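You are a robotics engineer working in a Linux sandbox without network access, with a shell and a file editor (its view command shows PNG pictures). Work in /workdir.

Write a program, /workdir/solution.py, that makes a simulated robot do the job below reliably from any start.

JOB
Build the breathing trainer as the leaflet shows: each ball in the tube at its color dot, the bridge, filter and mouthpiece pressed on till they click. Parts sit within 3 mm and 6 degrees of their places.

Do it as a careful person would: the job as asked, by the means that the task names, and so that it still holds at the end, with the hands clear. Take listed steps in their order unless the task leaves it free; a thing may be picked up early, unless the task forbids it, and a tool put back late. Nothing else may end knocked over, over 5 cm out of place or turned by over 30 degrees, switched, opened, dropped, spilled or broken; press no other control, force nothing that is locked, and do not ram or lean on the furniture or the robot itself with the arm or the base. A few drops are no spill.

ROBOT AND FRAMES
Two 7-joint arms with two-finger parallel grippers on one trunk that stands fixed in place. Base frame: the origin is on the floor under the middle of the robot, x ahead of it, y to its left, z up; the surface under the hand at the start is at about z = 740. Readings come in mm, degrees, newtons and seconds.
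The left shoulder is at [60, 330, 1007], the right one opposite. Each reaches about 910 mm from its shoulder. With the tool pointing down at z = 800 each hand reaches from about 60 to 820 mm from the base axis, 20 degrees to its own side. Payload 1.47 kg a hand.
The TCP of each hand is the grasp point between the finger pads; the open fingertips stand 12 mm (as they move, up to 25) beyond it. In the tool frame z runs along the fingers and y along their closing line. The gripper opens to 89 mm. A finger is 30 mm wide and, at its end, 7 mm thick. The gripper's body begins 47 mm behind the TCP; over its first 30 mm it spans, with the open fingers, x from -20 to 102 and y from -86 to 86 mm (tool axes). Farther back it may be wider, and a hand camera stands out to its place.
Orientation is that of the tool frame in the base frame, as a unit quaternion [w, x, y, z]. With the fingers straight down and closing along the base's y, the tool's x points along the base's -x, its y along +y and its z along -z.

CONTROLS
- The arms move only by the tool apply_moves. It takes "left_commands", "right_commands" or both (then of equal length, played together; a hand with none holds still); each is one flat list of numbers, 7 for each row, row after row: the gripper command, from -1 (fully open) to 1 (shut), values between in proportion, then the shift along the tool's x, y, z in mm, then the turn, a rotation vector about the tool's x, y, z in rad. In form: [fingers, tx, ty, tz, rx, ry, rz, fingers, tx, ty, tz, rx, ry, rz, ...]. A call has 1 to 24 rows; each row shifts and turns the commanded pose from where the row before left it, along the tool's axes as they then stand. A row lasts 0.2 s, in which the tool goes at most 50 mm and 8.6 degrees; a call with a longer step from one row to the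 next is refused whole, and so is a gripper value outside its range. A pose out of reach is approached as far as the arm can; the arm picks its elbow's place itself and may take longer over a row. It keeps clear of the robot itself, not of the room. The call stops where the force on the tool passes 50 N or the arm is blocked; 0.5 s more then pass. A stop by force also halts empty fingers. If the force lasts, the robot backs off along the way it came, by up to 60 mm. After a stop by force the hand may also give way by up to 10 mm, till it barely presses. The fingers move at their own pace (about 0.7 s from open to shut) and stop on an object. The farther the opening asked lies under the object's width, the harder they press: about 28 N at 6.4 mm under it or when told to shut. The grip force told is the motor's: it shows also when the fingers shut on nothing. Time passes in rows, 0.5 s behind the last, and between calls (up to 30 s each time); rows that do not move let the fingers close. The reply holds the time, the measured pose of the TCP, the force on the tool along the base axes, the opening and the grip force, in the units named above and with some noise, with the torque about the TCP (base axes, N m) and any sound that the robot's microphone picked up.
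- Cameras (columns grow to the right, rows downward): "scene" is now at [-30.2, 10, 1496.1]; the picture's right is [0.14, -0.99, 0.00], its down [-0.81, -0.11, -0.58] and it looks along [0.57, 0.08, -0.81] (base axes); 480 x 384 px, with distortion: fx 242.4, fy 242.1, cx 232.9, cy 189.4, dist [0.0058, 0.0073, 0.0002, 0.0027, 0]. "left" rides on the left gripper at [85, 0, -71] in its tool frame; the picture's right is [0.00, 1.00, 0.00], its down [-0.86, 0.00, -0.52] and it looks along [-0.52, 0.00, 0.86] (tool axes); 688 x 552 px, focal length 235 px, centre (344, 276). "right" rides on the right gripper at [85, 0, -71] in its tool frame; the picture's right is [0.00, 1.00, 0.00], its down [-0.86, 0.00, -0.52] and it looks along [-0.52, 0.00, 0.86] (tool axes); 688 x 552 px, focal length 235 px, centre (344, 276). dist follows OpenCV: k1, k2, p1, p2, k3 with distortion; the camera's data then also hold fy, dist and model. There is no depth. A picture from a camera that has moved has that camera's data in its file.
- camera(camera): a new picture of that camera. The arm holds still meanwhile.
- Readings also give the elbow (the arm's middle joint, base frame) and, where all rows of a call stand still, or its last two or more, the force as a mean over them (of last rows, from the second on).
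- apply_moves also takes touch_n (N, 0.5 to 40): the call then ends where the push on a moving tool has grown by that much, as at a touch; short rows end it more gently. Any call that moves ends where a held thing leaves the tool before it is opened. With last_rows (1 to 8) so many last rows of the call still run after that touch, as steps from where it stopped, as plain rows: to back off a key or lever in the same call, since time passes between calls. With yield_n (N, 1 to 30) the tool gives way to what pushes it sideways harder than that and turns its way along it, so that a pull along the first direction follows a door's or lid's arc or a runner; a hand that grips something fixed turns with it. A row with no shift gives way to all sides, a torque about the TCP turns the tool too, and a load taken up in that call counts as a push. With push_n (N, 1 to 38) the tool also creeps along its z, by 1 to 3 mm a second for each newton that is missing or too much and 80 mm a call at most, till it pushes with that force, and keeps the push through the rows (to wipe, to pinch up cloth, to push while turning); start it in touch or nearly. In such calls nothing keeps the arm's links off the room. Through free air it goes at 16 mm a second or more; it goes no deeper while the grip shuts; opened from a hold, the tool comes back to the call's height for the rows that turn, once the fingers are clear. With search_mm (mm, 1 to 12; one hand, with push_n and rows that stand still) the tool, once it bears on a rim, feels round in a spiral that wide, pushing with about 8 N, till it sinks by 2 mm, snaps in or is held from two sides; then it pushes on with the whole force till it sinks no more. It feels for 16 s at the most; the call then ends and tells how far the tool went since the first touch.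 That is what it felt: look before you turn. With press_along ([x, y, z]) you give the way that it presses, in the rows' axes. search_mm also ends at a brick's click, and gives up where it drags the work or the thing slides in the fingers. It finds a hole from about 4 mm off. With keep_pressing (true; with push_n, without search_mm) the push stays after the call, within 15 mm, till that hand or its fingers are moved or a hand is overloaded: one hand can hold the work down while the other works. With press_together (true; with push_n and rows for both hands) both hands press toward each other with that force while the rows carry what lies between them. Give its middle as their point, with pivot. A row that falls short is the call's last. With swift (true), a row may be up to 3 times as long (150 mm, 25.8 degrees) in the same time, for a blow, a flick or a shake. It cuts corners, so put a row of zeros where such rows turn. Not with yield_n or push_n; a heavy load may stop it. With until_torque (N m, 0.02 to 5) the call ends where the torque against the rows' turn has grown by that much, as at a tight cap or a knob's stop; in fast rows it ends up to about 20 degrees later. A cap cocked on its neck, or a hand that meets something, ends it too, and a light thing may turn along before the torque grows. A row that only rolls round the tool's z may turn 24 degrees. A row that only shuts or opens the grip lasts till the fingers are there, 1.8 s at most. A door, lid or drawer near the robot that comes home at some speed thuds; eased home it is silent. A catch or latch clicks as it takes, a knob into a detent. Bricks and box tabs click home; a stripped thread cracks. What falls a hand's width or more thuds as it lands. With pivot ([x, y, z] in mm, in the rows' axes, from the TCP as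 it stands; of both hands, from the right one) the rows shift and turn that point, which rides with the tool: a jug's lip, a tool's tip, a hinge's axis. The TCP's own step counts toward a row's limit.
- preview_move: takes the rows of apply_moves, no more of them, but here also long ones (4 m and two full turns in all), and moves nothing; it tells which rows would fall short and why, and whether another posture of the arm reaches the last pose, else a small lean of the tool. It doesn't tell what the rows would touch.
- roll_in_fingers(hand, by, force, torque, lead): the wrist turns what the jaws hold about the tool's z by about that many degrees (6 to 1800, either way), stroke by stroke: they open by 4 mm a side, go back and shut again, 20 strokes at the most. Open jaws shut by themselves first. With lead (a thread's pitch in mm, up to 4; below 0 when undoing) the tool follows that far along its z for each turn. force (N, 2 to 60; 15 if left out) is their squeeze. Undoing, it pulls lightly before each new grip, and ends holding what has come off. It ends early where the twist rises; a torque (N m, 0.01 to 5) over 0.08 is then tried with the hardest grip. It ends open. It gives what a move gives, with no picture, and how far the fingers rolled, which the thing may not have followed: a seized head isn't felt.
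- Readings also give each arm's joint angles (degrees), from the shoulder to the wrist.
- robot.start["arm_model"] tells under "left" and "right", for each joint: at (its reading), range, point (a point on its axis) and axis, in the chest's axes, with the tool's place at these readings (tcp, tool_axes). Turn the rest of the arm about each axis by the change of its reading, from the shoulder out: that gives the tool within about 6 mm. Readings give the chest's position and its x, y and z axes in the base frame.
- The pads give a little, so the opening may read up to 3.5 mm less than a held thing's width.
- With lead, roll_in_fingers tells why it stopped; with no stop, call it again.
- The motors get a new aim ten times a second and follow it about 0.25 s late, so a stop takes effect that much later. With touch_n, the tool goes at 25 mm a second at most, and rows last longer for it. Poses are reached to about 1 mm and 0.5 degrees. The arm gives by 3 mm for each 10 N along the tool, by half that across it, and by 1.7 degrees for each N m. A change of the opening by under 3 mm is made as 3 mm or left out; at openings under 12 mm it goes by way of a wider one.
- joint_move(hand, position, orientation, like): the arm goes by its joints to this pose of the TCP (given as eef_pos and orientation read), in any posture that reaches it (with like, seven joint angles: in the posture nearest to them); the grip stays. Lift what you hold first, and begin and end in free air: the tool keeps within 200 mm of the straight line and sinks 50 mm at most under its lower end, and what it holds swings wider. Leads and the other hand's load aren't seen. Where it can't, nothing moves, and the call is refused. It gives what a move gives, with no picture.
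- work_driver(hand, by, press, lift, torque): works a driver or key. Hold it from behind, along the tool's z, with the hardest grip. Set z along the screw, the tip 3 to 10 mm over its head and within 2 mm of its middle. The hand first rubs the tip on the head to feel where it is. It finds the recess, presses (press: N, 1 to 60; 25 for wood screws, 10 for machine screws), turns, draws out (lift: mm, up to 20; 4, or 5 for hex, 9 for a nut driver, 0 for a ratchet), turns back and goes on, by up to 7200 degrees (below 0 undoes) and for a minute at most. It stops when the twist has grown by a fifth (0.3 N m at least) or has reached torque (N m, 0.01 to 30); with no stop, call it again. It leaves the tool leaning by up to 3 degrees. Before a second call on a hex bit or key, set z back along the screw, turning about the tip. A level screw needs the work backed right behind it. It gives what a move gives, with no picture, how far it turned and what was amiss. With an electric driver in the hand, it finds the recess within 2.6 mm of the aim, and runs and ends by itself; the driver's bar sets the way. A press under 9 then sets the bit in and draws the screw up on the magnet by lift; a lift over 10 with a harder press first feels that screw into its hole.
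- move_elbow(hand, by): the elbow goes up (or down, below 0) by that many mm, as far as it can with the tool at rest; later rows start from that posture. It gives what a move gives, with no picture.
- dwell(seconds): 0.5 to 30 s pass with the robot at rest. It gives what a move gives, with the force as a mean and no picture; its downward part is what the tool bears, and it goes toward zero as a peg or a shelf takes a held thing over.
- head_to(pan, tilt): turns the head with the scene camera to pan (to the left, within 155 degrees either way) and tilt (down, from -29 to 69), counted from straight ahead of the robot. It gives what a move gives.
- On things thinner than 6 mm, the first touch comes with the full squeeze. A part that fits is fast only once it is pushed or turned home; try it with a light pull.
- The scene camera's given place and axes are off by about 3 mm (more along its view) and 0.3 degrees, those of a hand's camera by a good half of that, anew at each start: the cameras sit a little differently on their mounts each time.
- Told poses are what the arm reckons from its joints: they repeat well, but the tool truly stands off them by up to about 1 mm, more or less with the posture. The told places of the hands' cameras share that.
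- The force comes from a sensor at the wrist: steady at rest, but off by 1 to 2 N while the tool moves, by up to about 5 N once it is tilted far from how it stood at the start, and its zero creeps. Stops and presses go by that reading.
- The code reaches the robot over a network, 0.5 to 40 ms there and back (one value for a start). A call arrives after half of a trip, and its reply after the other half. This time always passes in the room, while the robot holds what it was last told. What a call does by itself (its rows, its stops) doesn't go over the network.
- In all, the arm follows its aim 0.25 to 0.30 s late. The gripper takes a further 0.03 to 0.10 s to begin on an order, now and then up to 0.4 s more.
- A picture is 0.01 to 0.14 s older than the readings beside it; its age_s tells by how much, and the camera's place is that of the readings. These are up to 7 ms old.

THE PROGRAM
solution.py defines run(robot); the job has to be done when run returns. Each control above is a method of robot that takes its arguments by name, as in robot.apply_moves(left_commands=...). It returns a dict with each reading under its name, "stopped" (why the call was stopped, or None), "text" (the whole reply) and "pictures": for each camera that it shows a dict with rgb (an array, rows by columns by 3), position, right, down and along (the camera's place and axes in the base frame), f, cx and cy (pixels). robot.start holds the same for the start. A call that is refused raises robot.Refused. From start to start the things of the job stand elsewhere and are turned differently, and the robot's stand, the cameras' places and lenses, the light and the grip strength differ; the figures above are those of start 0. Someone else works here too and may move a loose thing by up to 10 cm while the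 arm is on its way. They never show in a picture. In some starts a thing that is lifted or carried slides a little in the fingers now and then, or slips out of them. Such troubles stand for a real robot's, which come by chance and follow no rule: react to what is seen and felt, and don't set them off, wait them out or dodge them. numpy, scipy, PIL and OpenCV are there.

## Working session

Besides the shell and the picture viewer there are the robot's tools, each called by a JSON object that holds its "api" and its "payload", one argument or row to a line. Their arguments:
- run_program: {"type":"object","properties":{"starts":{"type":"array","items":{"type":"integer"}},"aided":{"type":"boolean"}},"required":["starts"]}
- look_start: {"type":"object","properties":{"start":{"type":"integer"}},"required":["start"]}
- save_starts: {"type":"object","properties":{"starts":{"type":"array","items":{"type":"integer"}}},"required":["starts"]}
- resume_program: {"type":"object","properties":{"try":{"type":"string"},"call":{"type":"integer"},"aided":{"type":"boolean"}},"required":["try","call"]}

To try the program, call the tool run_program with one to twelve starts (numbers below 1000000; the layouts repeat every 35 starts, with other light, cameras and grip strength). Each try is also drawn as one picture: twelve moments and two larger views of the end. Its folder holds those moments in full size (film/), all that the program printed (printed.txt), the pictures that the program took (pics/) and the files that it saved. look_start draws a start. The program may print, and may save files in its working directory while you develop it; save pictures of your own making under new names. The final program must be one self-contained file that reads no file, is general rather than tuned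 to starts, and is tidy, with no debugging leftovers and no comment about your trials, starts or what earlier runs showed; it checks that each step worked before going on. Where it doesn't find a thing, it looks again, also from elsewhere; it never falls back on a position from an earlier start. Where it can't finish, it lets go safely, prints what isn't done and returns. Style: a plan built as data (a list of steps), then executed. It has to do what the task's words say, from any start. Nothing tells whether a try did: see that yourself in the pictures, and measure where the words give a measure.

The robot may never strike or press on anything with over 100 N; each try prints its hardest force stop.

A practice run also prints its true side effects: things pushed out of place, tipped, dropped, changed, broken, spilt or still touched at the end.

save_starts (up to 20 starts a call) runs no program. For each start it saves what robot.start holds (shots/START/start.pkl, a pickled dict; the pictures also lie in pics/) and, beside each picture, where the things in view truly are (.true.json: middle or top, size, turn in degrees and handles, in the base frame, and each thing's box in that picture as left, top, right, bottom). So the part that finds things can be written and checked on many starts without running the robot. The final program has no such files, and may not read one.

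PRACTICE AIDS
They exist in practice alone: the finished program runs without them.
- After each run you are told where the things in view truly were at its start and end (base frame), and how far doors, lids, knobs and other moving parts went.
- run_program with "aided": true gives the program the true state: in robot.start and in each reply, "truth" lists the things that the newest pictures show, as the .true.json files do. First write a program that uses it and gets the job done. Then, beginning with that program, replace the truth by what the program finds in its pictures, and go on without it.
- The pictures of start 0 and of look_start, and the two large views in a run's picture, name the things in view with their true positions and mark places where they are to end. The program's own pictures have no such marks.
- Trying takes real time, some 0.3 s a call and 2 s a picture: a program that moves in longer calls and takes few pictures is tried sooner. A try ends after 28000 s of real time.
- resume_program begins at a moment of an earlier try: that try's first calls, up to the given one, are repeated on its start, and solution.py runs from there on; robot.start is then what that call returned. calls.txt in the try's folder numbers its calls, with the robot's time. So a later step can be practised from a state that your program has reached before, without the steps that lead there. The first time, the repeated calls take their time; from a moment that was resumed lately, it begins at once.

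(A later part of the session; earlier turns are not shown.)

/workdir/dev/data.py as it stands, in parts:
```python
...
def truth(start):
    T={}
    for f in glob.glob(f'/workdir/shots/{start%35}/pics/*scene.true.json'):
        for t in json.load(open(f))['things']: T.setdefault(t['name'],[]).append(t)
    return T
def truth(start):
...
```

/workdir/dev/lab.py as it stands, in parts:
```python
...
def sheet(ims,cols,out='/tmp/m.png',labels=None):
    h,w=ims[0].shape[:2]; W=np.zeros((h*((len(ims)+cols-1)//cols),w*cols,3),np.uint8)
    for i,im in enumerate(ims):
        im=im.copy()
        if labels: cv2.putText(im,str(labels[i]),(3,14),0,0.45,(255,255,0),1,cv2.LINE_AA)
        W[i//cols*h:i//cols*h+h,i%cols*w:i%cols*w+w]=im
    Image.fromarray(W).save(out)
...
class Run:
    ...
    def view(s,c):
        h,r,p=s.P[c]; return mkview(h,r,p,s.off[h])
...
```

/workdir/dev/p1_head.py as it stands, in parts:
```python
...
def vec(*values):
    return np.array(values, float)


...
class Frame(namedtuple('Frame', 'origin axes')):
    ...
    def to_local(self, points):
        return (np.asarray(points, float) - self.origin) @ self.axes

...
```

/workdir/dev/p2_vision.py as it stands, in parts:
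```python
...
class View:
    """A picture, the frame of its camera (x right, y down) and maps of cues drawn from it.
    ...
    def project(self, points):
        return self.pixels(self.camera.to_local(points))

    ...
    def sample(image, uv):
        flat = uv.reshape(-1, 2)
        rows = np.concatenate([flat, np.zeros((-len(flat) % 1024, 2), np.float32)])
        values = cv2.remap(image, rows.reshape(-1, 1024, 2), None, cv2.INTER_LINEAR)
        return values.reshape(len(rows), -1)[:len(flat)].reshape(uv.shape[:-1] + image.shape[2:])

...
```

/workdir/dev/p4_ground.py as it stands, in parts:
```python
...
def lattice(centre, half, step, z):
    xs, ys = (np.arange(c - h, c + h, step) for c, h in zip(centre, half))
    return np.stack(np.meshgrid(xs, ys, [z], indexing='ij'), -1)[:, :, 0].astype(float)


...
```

```bash
cd /workdir && cat dev/p5_arm.py dev/p6_plan.py
```

```text
# ------------------------------------------------------------------ an arm

@lru_cache
def hand_points(opening):
    in_sight, rest = hand_blocks(round(opening))
    return np.vstack(in_sight + rest)


class Arm:
    """Moves one hand through poses, and keeps track of the pose last asked of it."""

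    HOME_JOINTS = [-6, -38, 0, 135, 0, 83, -126]
    ROW_SHIFT, ROW_TURN, ROWS = 40, 8, 24
    WRIST_BEHIND, WRIST_ASIDE = 247, 76

    def __init__(self, robot, name):
        self.robot, self.name, self.reply = robot, name, robot.start
        self.side = 1 if name == 'left' else -1
        self.shoulder = vec(60, 330 * self.side, 1007)
        self.home = Pose(vec(350, 360 * self.side, 1050), 60 * self.side, 0)
        self.aim, self.asked = self.home, self.home.frame
        self.opening = FULL_OPENING
        self.lens = None        # where the camera truly sits on the tool
        self.sounds = ''

    def call(self, control, **arguments):
        self.reply = control(**arguments)
        self.sounds += ' '.join(line for line in self.reply['text'].splitlines() if line.startswith('heard'))

    def reading(self, name):
        return np.array(self.reply[f'{self.name}_{name}'])

    @property
    def width(self):
        return float(self.reading('width'))

    @property
    def tool(self):
        axes = Rotation.from_quat(self.reading('orientation'), scalar_first=True).as_matrix()
        return Frame(self.reading('eef_pos'), axes)

    def posed(self, point, yaw, tilt=0):
        """A pose with its yaw counted so that the wrist needn't turn through its stop."""
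        outward = bearing(point - self.shoulder)
        return Pose(point, outward + self.side * (self.side * (yaw - outward) % 360), tilt)

    def stretch(self, pose):
        """How far from the shoulder the wrist has to be."""
        x, y, z = pose.frame.to_local(self.shoulder)
        return math.hypot(z + self.WRIST_BEHIND, math.hypot(x, y) - self.WRIST_ASIDE)

    def strain(self, pose):
        """A cost for poses near the end of the arm's reach or the wrist's stop, or far from the usual yaw."""
        turned, stretch = self.side * (pose.yaw - bearing(pose.point - self.shoulder)), self.stretch(pose)
        return abs(turned - 90) / 90 + max(0, stretch - 580) / 8 + 100 * (not 22 < turned < 335 or stretch > 640)

    def rows(self, path, shift, swing):
        rows, pose, frame = [], self.aim, self.asked
        for goal in path:
            count = max(1, math.ceil(np.linalg.norm(goal.point - pose.point) / shift),
                        math.ceil(math.hypot(goal.yaw - pose.yaw, goal.tilt - pose.tilt) / swing))
            for i in range(1, count + 1):
                waypoint = pose.toward(goal, i / count)
                step, frame = frame.inverse().times(waypoint.frame), waypoint.frame
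                rows.append((waypoint, [1 - 2 * self.opening / FULL_OPENING, *step.origin,
                                        *Rotation.from_matrix(step.axes).as_rotvec()]))
            pose = goal
        return rows

    def commands(self, rows):
        return {self.name + '_commands': [float(value) for _, row in rows for value in row]}

    def reaches(self, *path):
        rows = self.rows(path, 1000, 50)
        if len(rows) > self.ROWS:
            return False
        try:
            return 'every row is in reach' in self.robot.preview_move(**self.commands(rows))['text']
        except self.robot.Refused:
            return False

    def take_as_asked(self, tool):
        """Count the moves to come from where the tool truly is."""
        yaw = self.aim.yaw + wrap(tool.yaw - self.aim.yaw)
        self.aim, self.asked = Pose(tool.origin, yaw, tilt_for(tool.axes[2])), tool

    def play(self, path, shift, **options):
        """Go through the poses; tell why the arm stopped, if it did."""
        rows = self.rows(path, shift, self.ROW_TURN)
        for i in range(0, len(rows), self.ROWS):
            part = rows[i:i + self.ROWS]
            self.call(self.robot.apply_moves, **self.commands(part), **options)
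            self.aim, self.asked = part[-1][0], part[-1][0].frame
            if self.reply['stopped']:
                self.aim = min((pose for pose, _ in part), key=lambda pose: (
                    np.linalg.norm(pose.point - self.tool.origin) + abs(wrap(pose.yaw - self.tool.yaw))))
                self.take_as_asked(self.tool)
                return self.reply['stopped']
        return None

    def move(self, *path, shift=ROW_SHIFT):
        stopped = self.play(path, shift)
        if stopped:
            raise Setback(f'the {self.name} arm stopped: {stopped}')
        if np.linalg.norm(self.tool.origin - self.aim.point) > 6:
            self.take_as_asked(self.tool)
            raise Setback(f'the {self.name} arm fell short')

    def feel(self, goal, force, shift=5):
        """Move until the tool touches something; tell whether it did."""
        return bool(self.play([goal], shift, touch_n=force))

    def set_fingers(self, opening):
        self.opening = opening
        self.play([self.aim], self.ROW_SHIFT)

    def rest(self):
        """Stand still; give the force on the tool."""
        self.call(self.robot.dwell, seconds=0.5)
        return self.reading('force')

    def go_home(self):
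        frame = self.home.frame
        self.call(self.robot.joint_move, hand=self.name, position=frame.origin.tolist(), like=self.HOME_JOINTS,
                  orientation=Rotation.from_matrix(frame.axes).as_quat(scalar_first=True).tolist())
        self.aim, self.asked = self.home, frame

    def snapshot(self):
        """A picture taken at rest, and the tool's frame in it."""
        self.rest()
        picture = self.robot.camera(camera=self.name)['pictures'][self.name]
        axes = np.array([picture['right'], picture['down'], picture['along']]).T @ CAMERA_MOUNT.axes.T
        self.take_as_asked(Frame(self.reading('eef_pos'), Rotation.from_matrix(axes).as_matrix()))
        return picture, self.asked

    def gauge_camera(self, snapshots):
        """Find where the camera sits from where the open fingers show in its pictures."""
        axes = dict(zip(('right', 'down', 'along'), CAMERA_MOUNT.axes.T))
        views = [View({**picture, **axes}, CAMERA_MOUNT.origin) for picture, _ in snapshots]
        match = fit(FINGERS, views, Frame(np.zeros(3), np.eye(3)), (2, 2, 2, 0, 0, 0))
        self.lens = CAMERA_MOUNT.origin - match.frame.origin

    def view(self, snapshot):
        picture, tool = snapshot
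        view = View(picture, tool.to_world(self.lens))
        for part in hand_blocks(round(self.width))[0]:
            view.hide(tool.to_world(part))
        return view

    def look(self):
        return self.view(self.snapshot())


# ------------------------------------------------------------------ grasps

# A hold names a place on a thing, the tool's yaw and tilt, and the place's spot on the pads.
Hold = namedtuple('Hold', 'cost frame width height yaw tilt shift bite')
# held: the thing's frame in the tool's; contact: where the pads touch it, in the tool's frame.
Grasp = namedtuple('Grasp', 'cost pose opening width held contact')


def upright_holds(thing, frame):
    headings = (frame.yaw + 90, frame.yaw - 90) if thing.square else range(0, 360, 15)
    for (rank, grip), yaw in product(enumerate(thing.grips), headings):
        for shift in (0,) if grip.tilt else (0, 4, -4, 8, -8):
            yield Hold(14 * rank + 0.7 * abs(shift), frame, grip.width, grip.height, yaw, grip.tilt, shift, grip.bite)


def lying_holds(thing, frame):
    """The hand slants toward one end, so that a quarter turn of it can stand the thing up."""
    for toward, (width, along), slant, side, depth in product(
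            (1, -1), thing.waists, (55, 45, 35, 25, 12, 0), (1, -1), (11, 8.5)):
        end = frame.times(Frame(thing.length * UP, turn(0, 180))) if thing is TUBE and toward < 0 else frame
        sine, cosine = math.sin(math.radians(slant)), math.cos(math.radians(slant))
        shift = max(0, 15 - depth / (2 * sine)) if slant else 0
        yield Hold(abs(slant - 38) / 10 + 11 - depth, end, width, along, bearing(-side * toward * frame.axes[:, 2]),
                   side * slant, side * shift, (depth - (15 - shift) * sine) / cosine)


def carrying(held, point, place, yaw, upright=True):
    """The tool pose with this yaw that brings a point of a held thing, upright or level, to a place."""
    axis = held.axes[:, 2]
    pose = Pose(np.zeros(3), yaw, tilt_for(axis if upright else np.cross((0, np.sign(axis[0]), 0), axis)))
    return pose.shifted(place - pose.frame.to_world(held.to_world(point)))


def can_stand(held, width):
    """Whether the hand keeps off the floor when it stands the held thing upright."""
    origin = np.zeros(3)
    return carrying(held, origin, origin, 0).frame.to_world(hand_points(width))[:, 2].min() > 12


def grasps(arm, thing, frame, terrain):
    """The grasps that keep the hand off all known things, best first."""
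    lying, found = thing.rest_at(frame).pitch > 0, []
    for hold in (lying_holds if lying else upright_holds)(thing, frame):
        contact = vec(hold.shift, 0, fingertip_reach(hold.width) - hold.bite)
        point = hold.frame.to_world(hold.height * UP) - turn(hold.yaw, 180 - hold.tilt) @ contact
        pose = arm.posed(point, hold.yaw, hold.tilt)
        held = pose.frame.inverse().times(hold.frame)
        cost = hold.cost + arm.strain(pose) + (30 if lying and not can_stand(held, hold.width) else 0)
        for gap, toll in ((8, 0), (4, 2.5)):
            points = np.vstack([hand_points(hold.width + 2 * gap), hand_points(hold.width)])
            risk = terrain.risk(pose.frame.to_world(points))
            found.append(Grasp(cost + toll + risk, pose, hold.width + 2 * gap, hold.width, held, contact))
    return sorted((grasp for grasp in found if grasp.cost < 100), key=lambda grasp: grasp.cost)


# ------------------------------------------------------------------ the plan

# seat: where the part's origin belongs, in the base's frame; entry: its height where it first
# meets what takes it; stances: tool yaws to choose from, each with the offset from the entry at
# which the hand's camera sees both the part and its seat; action: the method of Job that brings
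# it home; host: the step whose part takes it, if the base does not.
Step = namedtuple('Step', 'name thing seat entry stances action host', defaults=(None,))


def make_plan(dot_colours):
    """The leaflet's steps, in its order."""
    slots = list(zip(SLOTS, dot_colours))
    tubes = [Step(f'tube at the {colour} dot', TUBE, (SOCKET_X, y, PLATE_Z), SOCKET_Z,
                  [(90, (35, 0, 14))], 'set_in') for y, colour in slots]
    balls = [Step(f'{colour} ball in its tube', BALLS[colour], (SOCKET_X, y, PLATE_Z + 11), 132,
                  [(yaw, (-35, 0, 14)) for yaw in (0, 30, -30)], 'drop_in') for y, colour in slots]
    bridge = Step('bridge on the tubes', BRIDGE, (SOCKET_X, 0, 113.5), COLUMN_Z,
                  [(90, (0, 70, 14)), (-90, (0, -70, 14))], 'press_on')
    air_filter = Step('filter on the port', FILTER, (*PORT, 16), PORT_Z,
                      [(yaw, (-5, 0, 45)) for yaw in (0, 15, -15)], 'press_on')
    mouthpiece = Step('mouthpiece on the filter', MOUTHPIECE, (*PORT, 41.5), 55,
                      [(90, (-35, 0, 14)), (-90, (-35, 0, 14))], 'press_on', air_filter)
    return [*tubes, *balls, bridge, air_filter, mouthpiece]
```

```bash
cd /workdir && sed -n 1,280p dev/p7_job.py
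```

```text
# ------------------------------------------------------------------ knowing the table

class Scene:
    """What is known of the things on the table."""

    def __init__(self, base, board, leaflet):
        self.base, self.board, self.leaflet = base, board, leaflet
        self.ground = Ground(board, leaflet)
        self.plan, self.done = make_plan(BALL_COLOURS), []
        self.loose, self.views = [], []      # (thing, frame) of the parts about; the views that showed them

    @classmethod
    def glimpse(cls, views):
        """The scene as far as the head's camera makes it out; None if the kit does not show."""
        for base in search(BASE, BASE.rests[0], views, lattice((520, 0), (330, 420), 7, BOARD_Z), 3):
            board = search(BOARD, BOARD.rests[0], views, lattice(base.frame.origin, (130, 130), 10, TABLE_Z), 1)[0]
            dbg('overview', base.frame.origin, base.score, board.frame.origin, board.score)
            if BOARD.shown_by(board) and base.score > 0.22:
                spots = lattice(board.frame.origin + (250, 0, 0), (170, 300), 12, TABLE_Z)
                leaflet = search(LEAFLET, LEAFLET.rests[0], views, spots, 1)[0]
                dbg('leaflet', leaflet.frame.origin, leaflet.frame.yaw, leaflet.score)
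                return cls(base.frame, board.frame, leaflet.frame if LEAFLET.shown_by(leaflet) else None)
        return None

    def study(self, views):
        """Find everything anew in views from above."""
        self.views = views
        self.board = refit(BOARD, views, self.board, 0.4).frame
        self.ground = Ground(self.board, self.leaflet)
        for view in views:
            self.ground.learn(view)
        self.find_base(views)
        self.find_parts()
        dbg('survey', [(t.name, np.round(f.to_world(t.middle)).tolist(), round(f.lean)) for t, f in self.loose])

    def find_base(self, views):
        match = refit(BASE, views, self.base)
        if match.score < 0.55:
            for other in search(BASE, BASE.rests[0], views, lattice(self.base.origin, (130, 130), 6, BOARD_Z)):
                match = other if other.score > match.score + 0.05 else match
        dbg('base', match.frame.origin, match.frame.yaw, match.score)
        if not BASE.shown_by(match):
            raise Setback('the base is not to be seen')
        self.base = match.frame

    def find_seat(self, step, view):
        """Measure where the step's part has to go."""
        if step.host:
            seat = self.seat(step.host)
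            match = refit(step.host.thing, [view], seat)
            dbg('host', match.frame.origin - seat.origin, match.score)
            if not step.host.thing.shown_by(match):
                raise Setback(f'the {step.host.thing.name} is not where it was')
            self.base = Frame(self.base.origin + match.frame.origin - seat.origin, self.base.axes)
            return
        view.hide(self.base.to_world(rod(14, SOCKET_Z, COLUMN_Z, COLUMN)))
        for body in self.fitted_bodies(step for step in self.done if step.thing is BRIDGE):
            view.hide(body)
        self.find_base([view])

    def find_parts(self):
        """The loose parts: where they were before if they still show there, else wherever they do."""
        before, self.loose = self.loose, []
        for thing, frame in before:
            match = refit(thing, self.views, frame)
            if match.score > 1.25 * thing.rest_at(frame).sure:
                self.accept(thing, match)
        for thing, count in sorted(self.missing().items(), key=lambda item: item[0] is TUBE):
            matches = [match for rest in thing.rests for match in search(
                thing, rest, self.views, self.ground.spots(3 if len(rest.yaws) > 4 else 2), 5 if thing is TUBE else 2)]
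            for match in sorted(matches, key=lambda match: -match.score / thing.rest_at(match.frame).sure):
                self.accept(thing, match)

    def accept(self, thing, match):
        """Note a part, unless it shows too poorly or another thing takes up its place."""
        if self.missing()[thing] and thing.shown_by(match):
            others = cKDTree(np.vstack([body[::20] for body in self.bodies()]))
            if (others.query(match.frame.to_world(thing.body[::20]))[0] < 5).mean() < 0.3:
                dbg('  found', thing.name, match.frame.to_world(thing.middle), match.frame.lean, match.score)
                self.loose.append((thing, match.frame))

    def missing(self):
        needed = Counter(step.thing for step in self.plan if step not in self.done)
        return needed - Counter(thing for thing, _ in self.loose)

    def forget(self, frame):
        self.loose = [part for part in self.loose if part[1] is not frame]

    def dot_colours(self):
        dots = self.base.to_world([(DOT_X, y, PLATE_Z) for y in SLOTS])
        fits = {colour: sum(view.sample(view.cue(colour), view.project(dots))
                            * view.sample(view.clear, view.project(dots)) for view in self.views)
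                for colour in BALL_COLOURS}
        return max(permutations(BALL_COLOURS), key=lambda order: sum(fits[c][i] for i, c in enumerate(order)))

    def seat(self, step):
        return self.base.times(Frame(vec(*step.seat), np.eye(3)))

    def shows_seated(self, step, view):
        thing, seat = step.thing, self.seat(step)
        if step.action == 'drop_in':
            chroma = np.median(view.sample(view.cue('chroma'), view.project(seat.to_world(sphere(5)))), axis=0)
            dbg('seated', step.name, bearing(chroma), np.linalg.norm(chroma))
            return abs(wrap(bearing(chroma) - COLOURS[thing.colour].hue)) < 65 and np.linalg.norm(chroma) > 0.15
        match = fit(thing.shape, [view], seat, (1, 1, 0, 0, 0, 3 * thing.square), pivot=thing.middle)
        dbg('seated', step.name, match.frame.origin - seat.origin, wrap(match.frame.yaw - seat.yaw), match.score)
        return match.score > 0.75 * thing.rests[0].sure and np.linalg.norm(match.frame.origin - seat.origin) < 6

    def fitted_bodies(self, steps):
        return [self.seat(step).to_world(step.thing.body) for step in steps]

    def bodies(self):
        return [self.base.to_world(BASE.body), *self.fitted_bodies(self.done),
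                *(frame.to_world(thing.body) for thing, frame in self.loose)]

    def terrain(self, taken, spared=None):
        """The heights of things, but for the one that is being taken."""
        unseen = self.missing() - Counter([taken])
        return Terrain(self.ground, self.bodies(), max([0] + [thing.length for thing in unseen]), spared)


# ------------------------------------------------------------------ doing it

Load = namedtuple('Load', 'thing held contact width')


class Job:
    TRIES = 6
    # Rounds of places to look from: ahead of the board's middle, out to the hand's side, yaw.
    LOOKOUTS = (((-60, 110, 35), (0, 260, 35)),
                ((110, 120, 50), (90, 330, 70)),
                ((-120, 300, 80), (-110, 40, 30)))
    LOOKOUT_Z = 1000
    STIFFNESS = (6.0, 6.0, 2.0)     # of an arm that points down, in N/mm
    HARDEST_PRESS = 44

    def __init__(self, robot):
        self.robot = robot
        self.arms = [Arm(robot, 'left'), Arm(robot, 'right')]
        self.scene = self.load = None

    # ---- looking

    def overview(self):
        """Get the arms out of the way and find the kit with the head's camera."""
        for arm in self.arms:
            arm.go_home()
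        for pan in (None, 0, 25, -25):
            if pan is not None:
                self.robot.head_to(pan=pan, tilt=55)
            picture = self.robot.camera(camera='scene')['pictures']['scene']
            scene = Scene.glimpse([View(picture, picture['position'])])
            if scene:
                return scene
        raise Setback('the kit is not to be seen')

    def look_round(self, lookouts):
        views = []
        for arm in sorted(self.arms, key=lambda arm: arm is not self.arm):
            self.use(arm)
            arm.set_fingers(FULL_OPENING)
            snapshots = []
            for ahead, aside, yaw in lookouts:
                point = vec(*self.scene.board.origin[:2] + (ahead, arm.side * aside), self.LOOKOUT_Z)
                pose = arm.posed(point, arm.side * yaw)
                if arm.reaches(pose):
                    self.travel(pose, self.LOOKOUT_Z)
                    snapshots.append(arm.snapshot())
            if snapshots and arm.lens is None:
                arm.gauge_camera(snapshots)
                dbg('lens', arm.name, arm.lens - CAMERA_MOUNT.origin)
            views += [arm.view(snapshot) for snapshot in snapshots]
        return views

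    def survey(self):
        """Look over the table, from more and more places, until all the parts show."""
        views = []
        for lookouts in self.LOOKOUTS:
            views += self.look_round(lookouts)
            self.scene.study(views)
            if not self.scene.missing():
                break

    def look(self):
        view = self.arm.look()
        self.scene.ground.learn(view)
        return view

    def look_from_front(self):
        self.travel(self.arm.posed(self.scene.base.to_world((-30, 0, 235)), self.scene.base.yaw))
        return self.look()

    # ---- getting about

    def terrain(self):
        return self.scene.terrain(self.load and self.load.thing)

    def moving_points(self):
        """Hand and load in the tool's frame."""
        points = hand_points(max(self.arm.opening, self.arm.width))
        return np.vstack([points, self.load.held.to_world(self.load.thing.body[::9])]) if self.load else points

    def clear_height(self, poses):
        """The height of the TCP at which hand and load pass over everything near these poses."""
        points, terrain = self.moving_points(), self.terrain()
        return 18 + max(terrain.depths(pose.at_height(0).frame.to_world(points), 14).max() for pose in poses)

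    def route(self, goal, least=0):
        """Up, across, and down to the goal or to as near above it as is clear all round."""
        start = self.arm.aim
        count = 2 + int(np.linalg.norm(goal.point - start.point) / 14
                        + math.hypot(goal.yaw - start.yaw, goal.tilt - start.tilt) / 7)
        height = max(least, self.clear_height([start.toward(goal, share) for share in np.linspace(0, 1, count)]))
        end = goal.at_height(max(goal.point[2], self.clear_height([goal])))
        rise = [start.at_height(height)] if height > start.point[2] + 1 else []
        across = [goal.at_height(height)] if height > end.point[2] + 1 else []
        return rise + across + [end]

    def travel(self, goal, least=0):
        self.arm.move(*self.route(goal, least))
        dbg('travel', self.arm.name, self.arm.aim.point, goal.yaw, goal.tilt, self.arm.reading('joint angles'))

    def descend(self, goal):
        """Go straight down to the goal, ready to stop at a touch."""
        above = goal.at_height(self.arm.aim.point[2])
        if np.linalg.norm(above.point - self.arm.aim.point) + abs(above.yaw - self.arm.aim.yaw) > 1:
            self.arm.move(above)
        if self.arm.feel(goal, 5):
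            raise Setback('something is in the way: ' + self.arm.reply['stopped'])

    def park(self):
        if self.arm.aim is not self.arm.home:
            self.travel(self.arm.home, 960)
            self.arm.go_home()

    def use(self, arm):
        if arm is not self.arm:
            self.park()
            self.arm = arm

    # ---- taking hold and letting go

    def choose_grasp(self, thing, frame, arms):
        """The best grasp that one of these arms can reach, and that arm."""
        scene = self.scene
        scene.forget(frame)
        terrain = scene.terrain(thing, frame.to_world(thing.body))
        scene.loose.append((thing, frame))
        nearest = min(arms, key=lambda arm: arm.side * (scene.base.origin[1] - frame.origin[1]))
        options = [(grasp.cost + 8 * (arm is not nearest), arm, grasp)
                   for arm in arms for grasp in grasps(arm, thing, frame, terrain)]
        refused = set()
        for cost, arm, grasp in sorted(options, key=lambda option: option[0]):
            key = arm, round(grasp.pose.yaw), grasp.pose.tilt
            if key not in refused and len(refused) < 24:
                if arm.reaches(grasp.pose.shifted(120 * UP), grasp.pose):
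                    dbg('grasp', thing.name, arm.name, 'cost', cost, grasp.pose.point, grasp.pose.yaw, grasp.pose.tilt, grasp.opening, grasp.contact, 'refused', len(refused))
                    return arm, grasp
                refused.add(key)
        raise Setback(f'no way to take the {thing.name}')

    def pick(self, thing, frame):
        """Look at a part from close by, then take it."""
        arm, grasp = self.choose_grasp(thing, frame, self.arms)
        self.use(arm)
        for _ in range(3):
            arm.opening = 70
            self.travel(grasp.pose.shifted(45 * UP))
            view = self.look()
            match = refit(thing, [view], frame, 1.5)
            shift = np.linalg.norm(match.frame.to_world(thing.middle) - frame.to_world(thing.middle))
            dbg('hover', thing.name, match.frame.to_world(thing.middle), match.frame.yaw, match.frame.lean, 'shift', shift, 'score', match.score)
            if not thing.shown_by(match):
                raise Setback(f'the {thing.name} is not where it was')
            self.scene.forget(frame)
            frame = match.frame
            grasp = self.choose_grasp(thing, frame, [arm])[1]
```

```bash
cd /workdir && sed -n 280,560p dev/p7_job.py; cat dev/rec.py; cat dev/lab.py; cat /tmp/t9.py
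```

```text
            grasp = self.choose_grasp(thing, frame, [arm])[1]
            if shift < 8 and abs(grasp.pose.yaw - arm.aim.yaw) < 50:
                break
        arm.opening = grasp.opening
        self.travel(grasp.pose.at_height(arm.aim.point[2]))
        self.descend(grasp.pose)
        arm.set_fingers(0)
        dbg('closed', arm.width, arm.tool.origin - grasp.pose.point, arm.reading('force'))
        if not -4 < arm.width - grasp.width < 3.5:
            arm.set_fingers(grasp.opening)
            raise Setback(f'the fingers missed the {thing.name}')
        self.scene.forget(frame)
        self.load = Load(thing, grasp.held, grasp.contact, arm.width)
        arm.move(arm.aim.shifted(18 * UP), shift=9)

    def check_grip(self):
        if self.arm.width < 8:
            raise Setback(f'the {self.load.thing.name} has slipped out')

    def gauge_load(self, view):
        """Measure how the part sits in the fingers now: nearly as before, or slid down."""
        self.check_grip()
        load, tool = self.load, self.arm.asked
        spin, pitch = 4 * (load.thing is MOUTHPIECE), 1.2 * bool(load.thing.length)
        near, slid = (fit(load.thing.shape, [view], tool.times(load.held), (across, 0.3, down, 0.3 * pitch, swing, spin),
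                          turn(tool.yaw), load.held.to_local(load.contact))
                      for across, down, swing in ((1.5, 0.2, pitch), (0.6, 6, 3 * pitch)))
        match = slid if slid.score > near.score + 0.07 else near
        dbg('in hand', load.thing.name, 'foot off', (match.frame.origin - tool.times(load.held).origin) @ turn(tool.yaw), 'turn', Rotation.from_matrix(match.frame.axes @ tool.times(load.held).axes.T).as_rotvec(degrees=True) @ turn(tool.yaw), 'score', near.score, slid.score, 'w', self.arm.width)
        if match.score < 0.4 * load.thing.rests[0].sure:
            raise Setback(f'the {load.thing.name} does not show in the fingers')
        self.load = load._replace(held=tool.inverse().times(match.frame))
        view.hide(match.frame.to_world(load.thing.body))

    def ease(self, zero):
        """Take the load off the tool."""
        force = self.arm.rest() - zero
        if force[2] > 3:
            self.arm.play([self.arm.aim.shifted(force / self.STIFFNESS)], 5)

    def let_go(self, gap):
        """Open the fingers a little and rise clear."""
        self.arm.set_fingers(min(self.load.width + 2 * gap, FULL_OPENING))
        self.load = None
        self.arm.move(self.arm.aim.shifted(30 * UP), shift=10)

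    def choose_spot(self, upright):
        """A free spot for the middle of the held part, and the tool's pose there."""
        arm, thing, held, terrain = self.arm, self.load.thing, self.load.held, self.terrain()
        spots = lattice(self.scene.board.origin, np.subtract(BOARD_HALF, 35), 20, BOARD_Z).reshape(-1, 3)
        options = []
        for spot, yaw in product(spots[terrain.depths(spots, 30) < 1], range(0, 360, 30)):
            middle = spot + thing.rests[not upright].height * UP
            pose = arm.posed(*carrying(held, thing.middle, middle, yaw, upright))
            wrist = np.linalg.norm(pose.frame.to_world((0, 0, -250)) - arm.shoulder)
            cost = arm.strain(pose) + abs(wrist - 430) / 50 + np.linalg.norm(pose.point - arm.aim.point) / 150
            options.append((cost + 4 * (terrain.depths(spot, 60) > 1), middle, pose))
        points = np.vstack([hand_points(self.load.width + 28), held.to_world(thing.body[::9])])
        options = [(cost + terrain.risk(pose.shifted(3 * UP).frame.to_world(points)), middle, pose)
                   for cost, middle, pose in sorted(options, key=lambda option: option[0])[:400]]
        for cost, middle, pose in sorted(options, key=lambda option: option[0])[:120:3]:
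            then = grasps(arm, thing, pose.frame.times(held), terrain)[:1] if not upright else []
            if cost < 100 and (upright or then and then[0].cost < 25 and arm.reaches(then[0].pose)):
                if arm.reaches(*self.route(pose), pose):
                    dbg('spot', upright, middle, pose.yaw, pose.tilt, cost)
                    return middle, pose
        raise Setback(f'no room to put the {thing.name} down')

    def put_down(self):
        """Put the held part on a free spot of the board, upright if the grasp allows; give its frame."""
        arm, thing = self.arm, self.load.thing
        upright = not thing.waists or can_stand(self.load.held, self.load.width)
        middle, pose = self.choose_spot(upright)
        self.travel(pose.shifted(20 * UP))
        if upright and thing.waists:
            self.gauge_load(self.look())
            pose = carrying(self.load.held, thing.middle, middle, pose.yaw)
            arm.move(pose.at_height(arm.aim.point[2]))
        self.descend(pose.shifted(15 * UP))
        zero = arm.rest()
        touched = arm.feel(pose.shifted(-10 * UP), 3, shift=2)
        dbg('down', touched, arm.tool.origin - pose.point, arm.reading('force') - zero)
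        self.check_grip()
        self.ease(zero)
        frame = pose.frame.times(self.load.held)
        frame = Frame(middle - thing.middle, turn(frame.yaw)) if upright else frame
        self.scene.loose.append((thing, frame))
        self.let_go(14)
        return frame

    # ---- bringing a part home

    def placing(self, step, yaw, height):
        """The tool pose that holds the part over its seat with its origin at this height."""
        base, held = self.scene.base, self.load.held
        foot = base.to_world((*step.seat[:2], height))
        pose = self.arm.posed(*carrying(held, (0, 0, 0), foot, base.yaw + yaw))
        askew = wrap(pose.frame.times(held).yaw - base.yaw, 180) if step.thing.square else 0
        return carrying(held, (0, 0, 0), foot, pose.yaw - askew)

    def line_up(self, step):
        """Carry the part to just over its seat, measuring both on the way; give the tool's yaw."""
        arm, scene = self.arm, self.scene
        yaw, (*aside, above) = min(step.stances, key=lambda stance: (
            arm.strain(self.placing(step, stance[0], step.entry)) + abs(stance[0]) / 10))
        height = max(step.entry + above, COLUMN_Z + 14)
        for _ in range(4):
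            before, held = scene.seat(step), self.load.held
            lookout = self.placing(step, yaw, height).shifted(scene.base.axes @ (*aside, 0))
            if np.linalg.norm((lookout.point - arm.aim.point)[:2]) > 8:
                self.travel(lookout)
            self.descend(lookout)
            view = self.look()
            self.gauge_load(view)
            scene.find_seat(step, view)
            if max(np.linalg.norm(scene.seat(step).origin - before.origin),
                   np.linalg.norm(self.load.held.origin - held.origin)) < 7:
                if height == step.entry + above:
                    arm.move(self.placing(step, yaw, height), shift=12)
                    return yaw
                height = step.entry + above
        raise Setback('things keep shifting')

    def thread(self, step, yaw):
        """Lower the part past the rim of what takes it, feeling round the aim if need be.
        Give the tool's pose with the part seated, and the force's reading in free air."""
        arm = self.arm
        over, seated = (self.placing(step, yaw, height) for height in (step.entry + 3, step.seat[2]))
        self.descend(over)
        zero = arm.rest()
        nudges = [vec(0, 0, 0)] + [turn(angle) @ (radius, 0, 0) for radius, count in ((1.3, 6), (2.6, 10))
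                                   for angle in np.arange(count) * 360 / count + yaw]
        for nudge in nudges:
            if nudge.any():
                arm.play([arm.aim.at_height(over.point[2]), over.shifted(nudge)], 5)
            touched = arm.feel(seated.shifted(nudge - 3 * UP), 3.5, shift=2)
            short = arm.tool.origin[2] - seated.point[2]
            dbg('thread', nudge, touched, 'short', short, 'off', (arm.tool.origin - seated.point)[:2], 'F', arm.reading('force') - zero, arm.sounds)
            self.check_grip()
            if short < (step.entry - step.seat[2]) * 0.5:
                return seated, zero
        raise Setback(f'the {step.thing.name} does not go in')

    def press(self, zero, lowest):
        """Push down harder and harder, giving way sideways, till something clicks; tell whether it did."""
        arm = self.arm
        force = arm.reading('force') - zero
        while 'snap' not in arm.sounds and force[2] < self.HARDEST_PRESS and arm.tool.origin[2] > lowest:
            goal = arm.aim.shifted(vec(*(force / self.STIFFNESS)[:2], -1.5 if force[2] > 34 else -2.5))
            if arm.play([goal] * 3, 5):
                break
            force = arm.reading('force') - zero
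            dbg('press', arm.tool.origin[2] - lowest, force, arm.sounds)
        self.ease(zero)
        return 'snap' in arm.sounds

    def set_in(self, step, yaw):
        self.ease(self.thread(step, yaw)[1])
        self.let_go(6)

    def drop_in(self, step, yaw):
        self.descend(self.placing(step, yaw, step.entry))
        self.arm.rest()
        self.check_grip()
        self.let_go(5)

    def press_on(self, step, yaw):
        """Press the part on while holding it; if it slides in the fingers, with their tips."""
        arm = self.arm
        arm.sounds = ''
        seated, zero = self.thread(step, yaw)
        clicked = self.press(zero, seated.point[2] - 5)
        top = arm.tool.times(self.load.held).to_world(step.thing.length * UP)
        self.let_go(3.5 if step.thing is MOUTHPIECE else 5)
        if not clicked:
            top[2] = self.scene.seat(step).origin[2] + step.thing.length
            touch = seated._replace(point=top - seated.frame.axes @ (0, 0, fingertip_reach(0)))
            arm.move(arm.aim.at_height(max(arm.aim.point[2], touch.point[2] + 20)))
            arm.set_fingers(0)
            self.descend(touch.shifted(14 * UP))
            zero = arm.rest()
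            arm.feel(touch.shifted(-4 * UP), 4, shift=2)
            clicked = self.press(zero, touch.point[2] - 5)
            arm.move(arm.aim.shifted(30 * UP), shift=10)
        if not clicked:
            raise Setback(f'the {step.thing.name} did not click')

    def confirm(self, step):
        """See that the part sits where it belongs: from above, else from the front."""
        arm, scene = self.arm, self.scene
        scene.done.append(step)
        arm.move(arm.aim.at_height(max(self.clear_height([arm.aim]), arm.aim.point[2]) + 15))
        arm.set_fingers(FULL_OPENING)
        if not (scene.shows_seated(step, self.look()) or scene.shows_seated(step, self.look_from_front())):
            scene.done.remove(step)
            raise Setback(f'the {step.thing.name} is not in its place')

    def carry_out(self, step):
        thing, scene = step.thing, self.scene
        parts = [frame for other, frame in scene.loose if other is thing]
        if not parts:
            raise Setback(f'the {thing.name} is not to be seen')
        frame = min(parts, key=lambda frame: 5 * frame.lean + np.linalg.norm(frame.origin - scene.base.origin))
        for _ in range(3):
            self.pick(thing, frame)
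            if not thing.rest_at(frame).pitch:
                getattr(self, step.action)(step, self.line_up(step))
                return self.confirm(step)
            frame = self.put_down()
        raise Setback(f'the {thing.name} will not stand')

    # ---- going through the plan

    def recover(self):
        """Get the hand empty and clear after a setback."""
        arm = self.arm
        arm.play([arm.aim.shifted(25 * UP)], 10)
        for _ in range(2):
            if self.load and arm.width < 8:
                self.load = None
            if self.load:
                with suppress(Setback):
                    self.put_down()
        if self.load:
            arm.feel(arm.aim.at_height(TABLE_Z), 4)
            self.let_go(8)

    def persist(self, name, action):
        """Try something, looking over the table anew after each setback; tell whether it worked."""
        for attempt in range(self.TRIES):
            try:
                if attempt and self.scene:
                    self.survey()
                action()
                return True
            except (Setback, self.robot.Refused) as setback:
                print(f'{name}: {setback}')
                dbg('SETBACK', setback)
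            with suppress(Setback, self.robot.Refused):
                self.recover()
        return False

    def prepare(self):
        self.scene = None
        self.scene = self.overview()
        self.survey()
        self.scene.plan = make_plan(self.scene.dot_colours())

    def run(self):
        if not self.persist('finding the kit', self.prepare):
            print('not done: all of it')
            return
        scene = self.scene
        for step in scene.plan:
            if not self.persist(step.name, partial(self.carry_out, step)):
                break
        undone = [step for step in scene.plan if step not in scene.done]
        with suppress(Setback, self.robot.Refused):
            view = self.look_from_front()
            for step in scene.done:
                if not scene.shows_seated(step, view):
                    print('in doubt:', step.name)
        with suppress(Setback, self.robot.Refused):
            self.park()
        for step in undone:
            print('not done:', step.name)


def run(robot):
    Job(robot).run()


# ---- dev only: record calls
import pickle as _pk, traceback as _tb, time as _tm
class _Rec:
    def __init__(s,robot):
        s._r=robot; s.start=robot.start; s.Refused=robot.Refused; s.log=[('start',{},s._strip(robot.start))]
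    def _strip(s,r):
        o=dict(r); o['pictures']={k:{a:b for a,b in v.items() if a!='rgb'} for k,v in r.get('pictures',{}).items()}
        return o
    def __getattr__(s,n):
        f=getattr(s._r,n)
        def call(**k):
            try: r=f(**k)
            except s.Refused as e:
                s.log.append((n,k,('refused',str(e)))); raise
            s.log.append((n,k,s._strip(r))); return r
        return call
_LOG=open('dbg.txt','w')
_REC=[None]
def dbg(*a):
    _LOG.write(f'[{len(_REC[0].log)-1 if _REC[0] else 0}] '+' '.join(str(np.round(x,2)) if isinstance(x,(np.ndarray,float,np.floating)) else str(x) for x in a)+'\n'); _LOG.flush()
np.set_printoptions(suppress=True,linewidth=200)
_FITS=[]
_fit=fit
def fit(shape,views,guess,*a,**k):
    m=_fit(shape,views,guess,*a,**k)
    if len(views)==1 or len(views)>2:
        name=[t.name for t in (BOARD,LEAFLET,BASE,TUBE,BRIDGE,FILTER,MOUTHPIECE,*BALLS.values()) if any(r.shape is shape for r in t.rests)]
        _FITS.append((len(_REC[0].log)-1,name[0] if name else '',len(views),tuple(views[0].camera),tuple(guess),tuple(m.frame),m.score))
    return m
_run=run
def run(robot):
    r=_Rec(robot); _REC[0]=r; t=_tm.time()
    try: _run(r)
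    except Exception:
        dbg(_tb.format_exc()); raise
    finally:
        dbg('wall',_tm.time()-t,'cpu',_tm.process_time())
        _pk.dump(r.log,open('rec.pkl','wb')); _pk.dump(_FITS,open('fits.pkl','wb'))
# offline bench: loads the solution parts into one namespace
import sys,glob,os
sys.path.insert(0,'/workdir/dev')
from data import *
def dbg(*a): pass
for _f in sorted(glob.glob('/workdir/dev/p[0-9]_*.py')): exec(compile(open(_f).read(),_f,'exec'))
np.set_printoptions(suppress=True,linewidth=200,precision=2)
CAM_AXES=np.array([[0,1,0],[-0.856,0,-0.517],[-0.517,0,0.856]]).T
def overlay(view,items,centre=None,size=120,sc=4,base=None):
    """items: [(shape,frame)] -> zoomed picture, turned 180"""
    if centre is None:
        uv=items[0][0].placed(view,items[0][1].origin[None],items[0][1].axes[None])[0][0]; centre=(uv.min(0)+uv.max(0))/2
    c=np.round(centre).astype(int); o=c-size//2
    src=view.rgb if base is None else base
    src=src*(0.6+0.4*view.clear[...,None])
    im=cv2.warpAffine(np.clip(src,0,255).astype(np.uint8),np.array([[sc,0,-o[0]*sc],[0,sc,-o[1]*sc]],float),(int(size*sc),int(size*sc)),flags=cv2.INTER_CUBIC)
    for sh,fr in items:
        uv,run,shown=[a[0] for a in sh.placed(view,fr.origin[None],fr.axes[None])]
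        for p,s,cue,w in zip(uv,shown,sh.cues,sh.weight):
            if s>0.5: cv2.circle(im,tuple(np.round((p-o)*sc*16).astype(int).tolist()),20,(255,0,255) if cue in('edge','line') else (0,255,0) if w>0 else (255,80,0),-1,cv2.LINE_AA,4)
    return np.ascontiguousarray(im[::-1,::-1])
def sheet(ims,cols,out='/tmp/m.png',labels=None):
    h,w=ims[0].shape[:2]; W=np.zeros((h*((len(ims)+cols-1)//cols),w*cols,3),np.uint8)
    for i,im in enumerate(ims):
        im=im.copy()
        if labels: cv2.putText(im,str(labels[i]),(3,14),0,0.45,(255,255,0),1,cv2.LINE_AA)
        W[i//cols*h:i//cols*h+h,i%cols*w:i%cols*w+w]=im
    Image.fromarray(W).save(out)
I0=Frame(np.zeros(3),np.eye(3))
def toolview(p):
    q=dict(p); q['right'],q['down'],q['along']=CAMERA_MOUNT.axes.T
    return View(q,CAMERA_MOUNT.origin)
def gauge(pics): return -fit(FINGERS,[toolview(p) for p in pics],I0,[2,2,2,0,0,0]).frame.origin
def mkview(h,r,p,off):
    cam=np.array([p['right'],p['down'],p['along']]).T
    tool=Frame(np.array(r[h+'_eef_pos']),cam@CAMERA_MOUNT.axes.T)
    v=View(p,tool.to_world(CAMERA_MOUNT.origin+off)); v.tool=tool; v.hand=h; v.width=r[h+'_width']
    for b in hand_blocks(round(r[h+'_width']))[0]: v.hide(tool.to_world(b))
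    return v
import pickle
def views5(s,h):
    b,L=pickle.load(open(f'/workdir/runs/005_start{s}/log.pkl','rb')); L=[x for x in L if x[0]==h]
    off=gauge([p for _,_,p in L[:4]]); return Frame(vec(b[0],b[1],749),np.eye(3)),[mkview(*x,off) for x in L]
def views8(s):
    log,P=load(f'/workdir/runs/008_start{s}'); out={}
    for h in ('left','right'):
        L=[x[1:] for x in P if x[1]==h]; off=gauge([p for _,_,p in L[:2]]); out[h]=[mkview(*x,off) for x in L]; out[h+'off']=off
    out['scene']=View(P[0][3],P[0][3]['position']); return out
S8=(36,38,40,44,46,59,62,64,66,68)
THINGS={t.name:t for t in (BOARD,LEAFLET,BASE,TUBE,BRIDGE,FILTER,MOUTHPIECE,*BALLS.values())}
class Run:
    def __init__(s,key):
        s.dir=glob.glob(f'/workdir/runs/{key}*')[0]; s.log,P=load(s.dir); s.P={c:(h,r,p) for c,h,r,p in P}; s.off={}
        for l in open(s.dir+'/dbg.txt'):
            w=l.replace('[',' ').replace(']',' ').split()
            if len(w)>2 and w[1]=='lens': s.off[w[2]]=vec(*map(float,w[3:6]))
        f=s.dir+'/fits.pkl'; s.fits=pickle.load(open(f,'rb')) if os.path.exists(f) else []
    def view(s,c):
        h,r,p=s.P[c]; return mkview(h,r,p,s.off[h])
    def tool(s,c):
        h,r,p=s.P[c]; return s.view(c).tool
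from lab import *
R=Run('013'); V=[R.view(c) for c in (8,12,19,23)]
S=Scene(Frame(vec(460,-31,749),np.eye(3)),Frame(vec(437,-30,749),np.eye(3)),Frame(vec(681.5,87.3,740),turn(-8.07)))
S.done=S.plan[:8]; S.study(V); f=S.loose[0][1]; print(f); S.forget(f); T=S.terrain(MOUTHPIECE,f.to_world(MOUTHPIECE.body))
class Rb: start={}
arm=Arm(Rb,'right')
for g in grasps(arm,MOUTHPIECE,f,T)[:14]:
    pts=g.pose.frame.to_world(hand_points(g.opening))
    print(round(g.cost),g.pose.point,round(g.pose.yaw),g.pose.tilt,g.opening,round(arm.stretch(g.pose)),[round(T.depths(pts,m,True).max()) for m in (0,2,4,8,14)],[(T.depths(pts,m)>-1).sum() for m in (0,4)])
H=T.heights[False]; im=cv2.applyColorMap(((H-740).clip(0,127)*2).astype(np.uint8),cv2.COLORMAP_TURBO)[...,::-1].copy()
im[S.ground.cells(f.to_world(MOUTHPIECE.body))]=255
Image.fromarray(cv2.resize(im[::-1,::-1],None,fx=2,fy=2,interpolation=0)).save('/tmp/m.png')
```

```bash
cd /workdir && ls runs; grep -n -E "survey|SETBACK|mouthp" runs/011_start72/dbg.txt | cut -c1-330; echo; grep -n -E "survey|SETBACK|mouthp|spot|down" runs/011_start73/dbg.txt | cut -c1-330; cat dev/data.py; cat > /tmp/a.py <<'E'
from lab import *
for s in range(35):
    t=truth(s)
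    print(s,[(k,v) for k,v in t.items() if 'mouth' in k] if isinstance(t,dict) else [x for x in t if 'mouth' in str(x)])
    if s>3: break
E
dev/py /tmp/a.py
```

```text
003_start0
004_start0
005_start0
005_start1
005_start2
006_start2
007_start2
008_start36
008_start38
008_start40
008_start44
008_start46
008_start59
008_start62
008_start64
008_start66
008_start68
009_start72
010_start72
011_start72
011_start73
012_start72
013_start72
15:[23]   found mouthpiece [ 530.73 -203.69  766.99] 91.4 0.57
19:[23] survey [458.84 -30.92 749.  ] -0.15 [('red ball', [336.0, -202.0, 760.0], 0), ('yellow ball', [326.0, 165.0, 760.0], 0), ('green ball', [290.0, -112.0, 751.0], 0), ('bridge', [350.0, 38.0, 760.0], 0), ('filter', [409.0, -158.0, 768.0], 0), ('mouthpiece', [531.0, -204.0, 767.0], 91), ('tube', [535.0, 65.0, 802.0], 0), ('t
146:[266] SETBACK no way to take the mouthpiece
153:[287]   found mouthpiece [ 665.65 -145.52  752.52] 88.03 0.55
154:[287] survey [460.74 -31.89 749.  ] -0.77 [('mouthpiece', [666.0, -146.0, 753.0], 88)]
155:[287] SETBACK no way to take the mouthpiece
162:[308]   found mouthpiece [ 664.82 -146.79  754.72] 91.85 0.56
163:[308] survey [460.6  -31.75 749.  ] -0.83 [('mouthpiece', [665.0, -147.0, 755.0], 92)]
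164:[308] SETBACK no way to take the mouthpiece
171:[329]   found mouthpiece [ 662.   -144.32  754.99] 89.12 0.57
172:[329] survey [460.81 -31.77 749.  ] -1.03 [('mouthpiece', [662.0, -144.0, 755.0], 89)]
173:[329] SETBACK no way to take the mouthpiece
180:[350]   found mouthpiece [ 665.13 -145.31  753.01] 88.49 0.55
181:[350] survey [460.71 -31.82 749.  ] -0.89 [('mouthpiece', [665.0, -145.0, 753.0], 88)]
182:[350] SETBACK no way to take the mouthpiece

15:[23]   found mouthpiece [ 507.55 -189.17  791.5 ] 0.0 0.53
19:[23] survey [457.41  20.62 749.  ] -0.05 [('red ball', [336.0, -169.0, 760.0], 0), ('yellow ball', [363.0, 255.0, 760.0], 0), ('green ball', [309.0, -16.0, 760.0], 0), ('bridge', [355.0, 41.0, 760.0], 0), ('filter', [455.0, -120.0, 768.0], 0), ('mouthpiece', [508.0, -189.0, 792.0], 0), ('tube', [527.0, 156.0, 802.0], 0), ('tu
138:[250] grasp mouthpiece right cost 0.07 [ 507.55 -189.17  833.99] -78.7 0 32 [ 0.    0.   12.99] refused 0
140:[253] hover mouthpiece [ 510.51 -188.27  791.5 ] -0.42 0.0 shift 3.1 score 0.48
141:[254] grasp mouthpiece right cost 0.2 [ 510.51 -188.27  833.99] -90.42 0 32 [ 0.    0.   12.99] refused 0
147:[262] SETBACK the base is not to be seen
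148:[264] put down [330.79  -9.34 749.  ] -30.0 -0.45 1.12
151:[271] down True [ 0.49 -0.15  0.37] [0.1 0.  0.8]
158:[294]   found mouthpiece [328.5  -10.26 791.5 ] 0.0 0.37
159:[294] survey [459.21  19.64 749.  ] -1.85 [('mouthpiece', [329.0, -10.0, 792.0], 0)]
160:[295] grasp mouthpiece right cost 0.36 [328.5  -10.26 833.99] -7.98 0 32 [ 0.    0.   12.99] refused 0
163:[300] hover mouthpiece [329.41  -8.93 791.5 ] -115.5 0.0 shift 1.61 score 0.5
164:[301] grasp mouthpiece right cost 0.16 [329.41  -8.93 833.99] -25.5 0 32 [ 0.    0.   12.99] refused 0
170:[309] SETBACK the base is not to be seen
171:[311] put down [333.07  -9.42 749.  ] -30.0 -0.9 1.09
174:[318] down True [ 0.05 -0.28  0.42] [-0.2 -0.4  0.9]
181:[341]   found mouthpiece [331.67 -10.46 791.5 ] 0.0 0.38
182:[341] survey [458.86  19.7  749.  ] -1.6 [('mouthpiece', [332.0, -10.0, 792.0], 0)]
183:[342] grasp mouthpiece right cost 0.06 [331.67 -10.46 833.99] -34.75 0 32 [ 0.    0.   12.99] refused 0
186:[347] hover mouthpiece [331.57  -8.82 791.5 ] 53.21 0.0 shift 1.65 score 0.49
187:[348] grasp mouthpiece right cost 0.04 [331.57  -8.82 833.99] -36.79 0 32 [ 0.    0.   12.99] refused 0
193:[356] SETBACK the base is not to be seen
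194:[358] put down [ 454.14 -129.13  749.  ] -60.0 -0.52 1.93
197:[365] down True [-0.03  0.4   0.11] [-0.1 -0.2  0.2]
204:[388]   found mouthpiece [ 452.09 -129.72  791.5 ] 0.0 0.49
205:[388] survey [458.66  19.7  749.  ] -1.34 [('mouthpiece', [452.0, -130.0, 792.0], 0)]
206:[389] grasp mouthpiece right cost 0.04 [ 452.09 -129.72  833.99] -59.15 0 32 [ 0.    0.   12.99] refused 0
209:[394] hover mouthpiece [ 452.83 -127.06  791.5 ] 32.5 0.0 shift 2.76 score 0.47
210:[395] grasp mouthpiece right cost 0.06 [ 452.83 -127.06  833.99] -57.5 0 32 [ 0.    0.   12.99] refused 0
216:[403] SETBACK the base is not to be seen
217:[405] put down [333.96  -9.08 749.  ] -30.0 -0.67 1.07
220:[412] down True [ 0.38  0.5  -0.21] [-0.2  0.   0. ]
227:[435]   found mouthpiece [332.48  -9.2  791.5 ] 0.0 0.38
228:[435] survey [458.77  19.71 749.  ] -1.46 [('mouthpiece', [332.0, -9.0, 792.0], 0)]
229:[436] grasp mouthpiece right cost 0.13 [332.48  -9.2  833.99] -29.04 0 32 [ 0.    0.   12.99] refused 0
232:[441] hover mouthpiece [333.24  -7.96 791.5 ] 58.09 0.0 shift 1.45 score 0.5
233:[442] grasp mouthpiece right cost 0.09 [333.24  -7.96 833.99] -31.91 0 32 [ 0.    0.   12.99] refused 0
239:[450] SETBACK the base is not to be seen
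240:[452] put down [333.98  -9.68 749.  ] -30.0 -0.46 1.08
243:[459] down True [-0.4  -0.63 -0.02] [0.1 0.2 0.3]
import pickle,glob,json,os,numpy as np
from PIL import Image
def load(d):
    """list of (call index, hand, last reading, picture dict with rgb)"""
    log=pickle.load(open(d+'/rec.pkl','rb'))
    files=sorted(f for f in glob.glob(d+'/pics/*.png') if not os.path.basename(f).startswith('000_'))
    out=[];last=log[0][2];k=0
    for i,(n,kw,r) in enumerate(log):
        if i==0 or isinstance(r,tuple): continue
        if n=='camera':
            h=kw['camera']; p=dict(r['pictures'][h])
            assert files[k].endswith(h+'.png'),(files[k],h)
            p['rgb']=np.array(Image.open(files[k]).convert('RGB')); p['file']=files[k]; k+=1
            out.append((i,h,last,p))
        elif 'left_eef_pos' in r: last=r
    return log,out
def truth(start):
    T={}
    for f in glob.glob(f'/workdir/shots/{start%35}/pics/*scene.true.json'):
        for t in json.load(open(f))['things']: T.setdefault(t['name'],[]).append(t)
    return T
def truth(start):
    seen={}
    for f in glob.glob(f'/workdir/shots/{start%35}/pics/*.true.json'):
        for t in json.load(open(f))['things']: seen[t['name'],tuple(t['centre'])]=t
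    for d in glob.glob(f'/workdir/runs/008_start*'):
        if int(d.split('start')[1])%35==start%35:
            for n,k,r in pickle.load(open(d+'/rec.pkl','rb')):
                if isinstance(r,dict):
                    for t in r.get('truth',[]):
                        if not any(a==t['name'] and np.linalg.norm(np.subtract(c,t['centre']))<8 for a,c in seen): seen[t['name'],tuple(t['centre'])]=t
    T={}
    for (n,c),t in seen.items(): T.setdefault(n,[]).append(t)
    return T
0 [('hose mouthpiece', [{'name': 'hose mouthpiece', 'centre': [590.0, -151.0, 762.0], 'size': [27.0, 27.0, 85.0], 'yaw': -86.0, 'tilt': 91, 'foot_top_z': [748.0, 777.0], 'box': [37, 292, 103, 309]}])]
1 [('hose mouthpiece', [{'name': 'hose mouthpiece', 'centre': [500.0, -52.0, 762.0], 'size': [27.0, 27.0, 85.0], 'yaw': 55.0, 'tilt': 91, 'foot_top_z': [748.0, 777.0], 'box': [0, 250, 39, 279]}])]
2 [('hose mouthpiece', [{'name': 'hose mouthpiece', 'centre': [533.0, -205.0, 762.0], 'size': [27.0, 27.0, 85.0], 'yaw': 110.0, 'tilt': 91, 'foot_top_z': [748.0, 777.0], 'box': [93, 250, 147, 277]}])]
3 [('hose mouthpiece', [{'name': 'hose mouthpiece', 'centre': [510.0, -190.0, 791.0], 'size': [27.0, 27.0, 85.0], 'yaw': -90.0, 'tilt': 0, 'foot_top_z': [749.0, 834.0], 'box': [15, 223, 91, 257]}])]
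4 [('hose mouthpiece', [{'name': 'hose mouthpiece', 'centre': [427.0, -96.0, 762.0], 'size': [27.0, 27.0, 85.0], 'yaw': -58.0, 'tilt': 91, 'foot_top_z': [748.0, 777.0]}])]
```

```bash
cd /workdir && cat > /tmp/a.py <<'E'
from lab import *
R=Run('011_start72')
ims=[];lab=[]
for c,(h,r,p) in R.P.items():
    if h=='scene': continue
    v=R.view(c); P=vec(590,-180,760)
    loc=v.camera.to_local(P); uv=v.project(P)
    if loc[2]>50 and 30<uv[0]<650 and 30<uv[1]<520 and c<290:
        g=lattice((590,-180),(130,130),1.0,760)
        im=View.sample(v.rgb,v.project(g)).clip(0,255).astype(np.uint8)[::-1,::-1]
        ims.append(np.ascontiguousarray(im)); lab.append(f'{c} {h} t={r["time"]:.0f}')
print(len(ims))
sheet(ims[:24],6,labels=lab)
E
dev/py /tmp/a.py
```

```text
22
```

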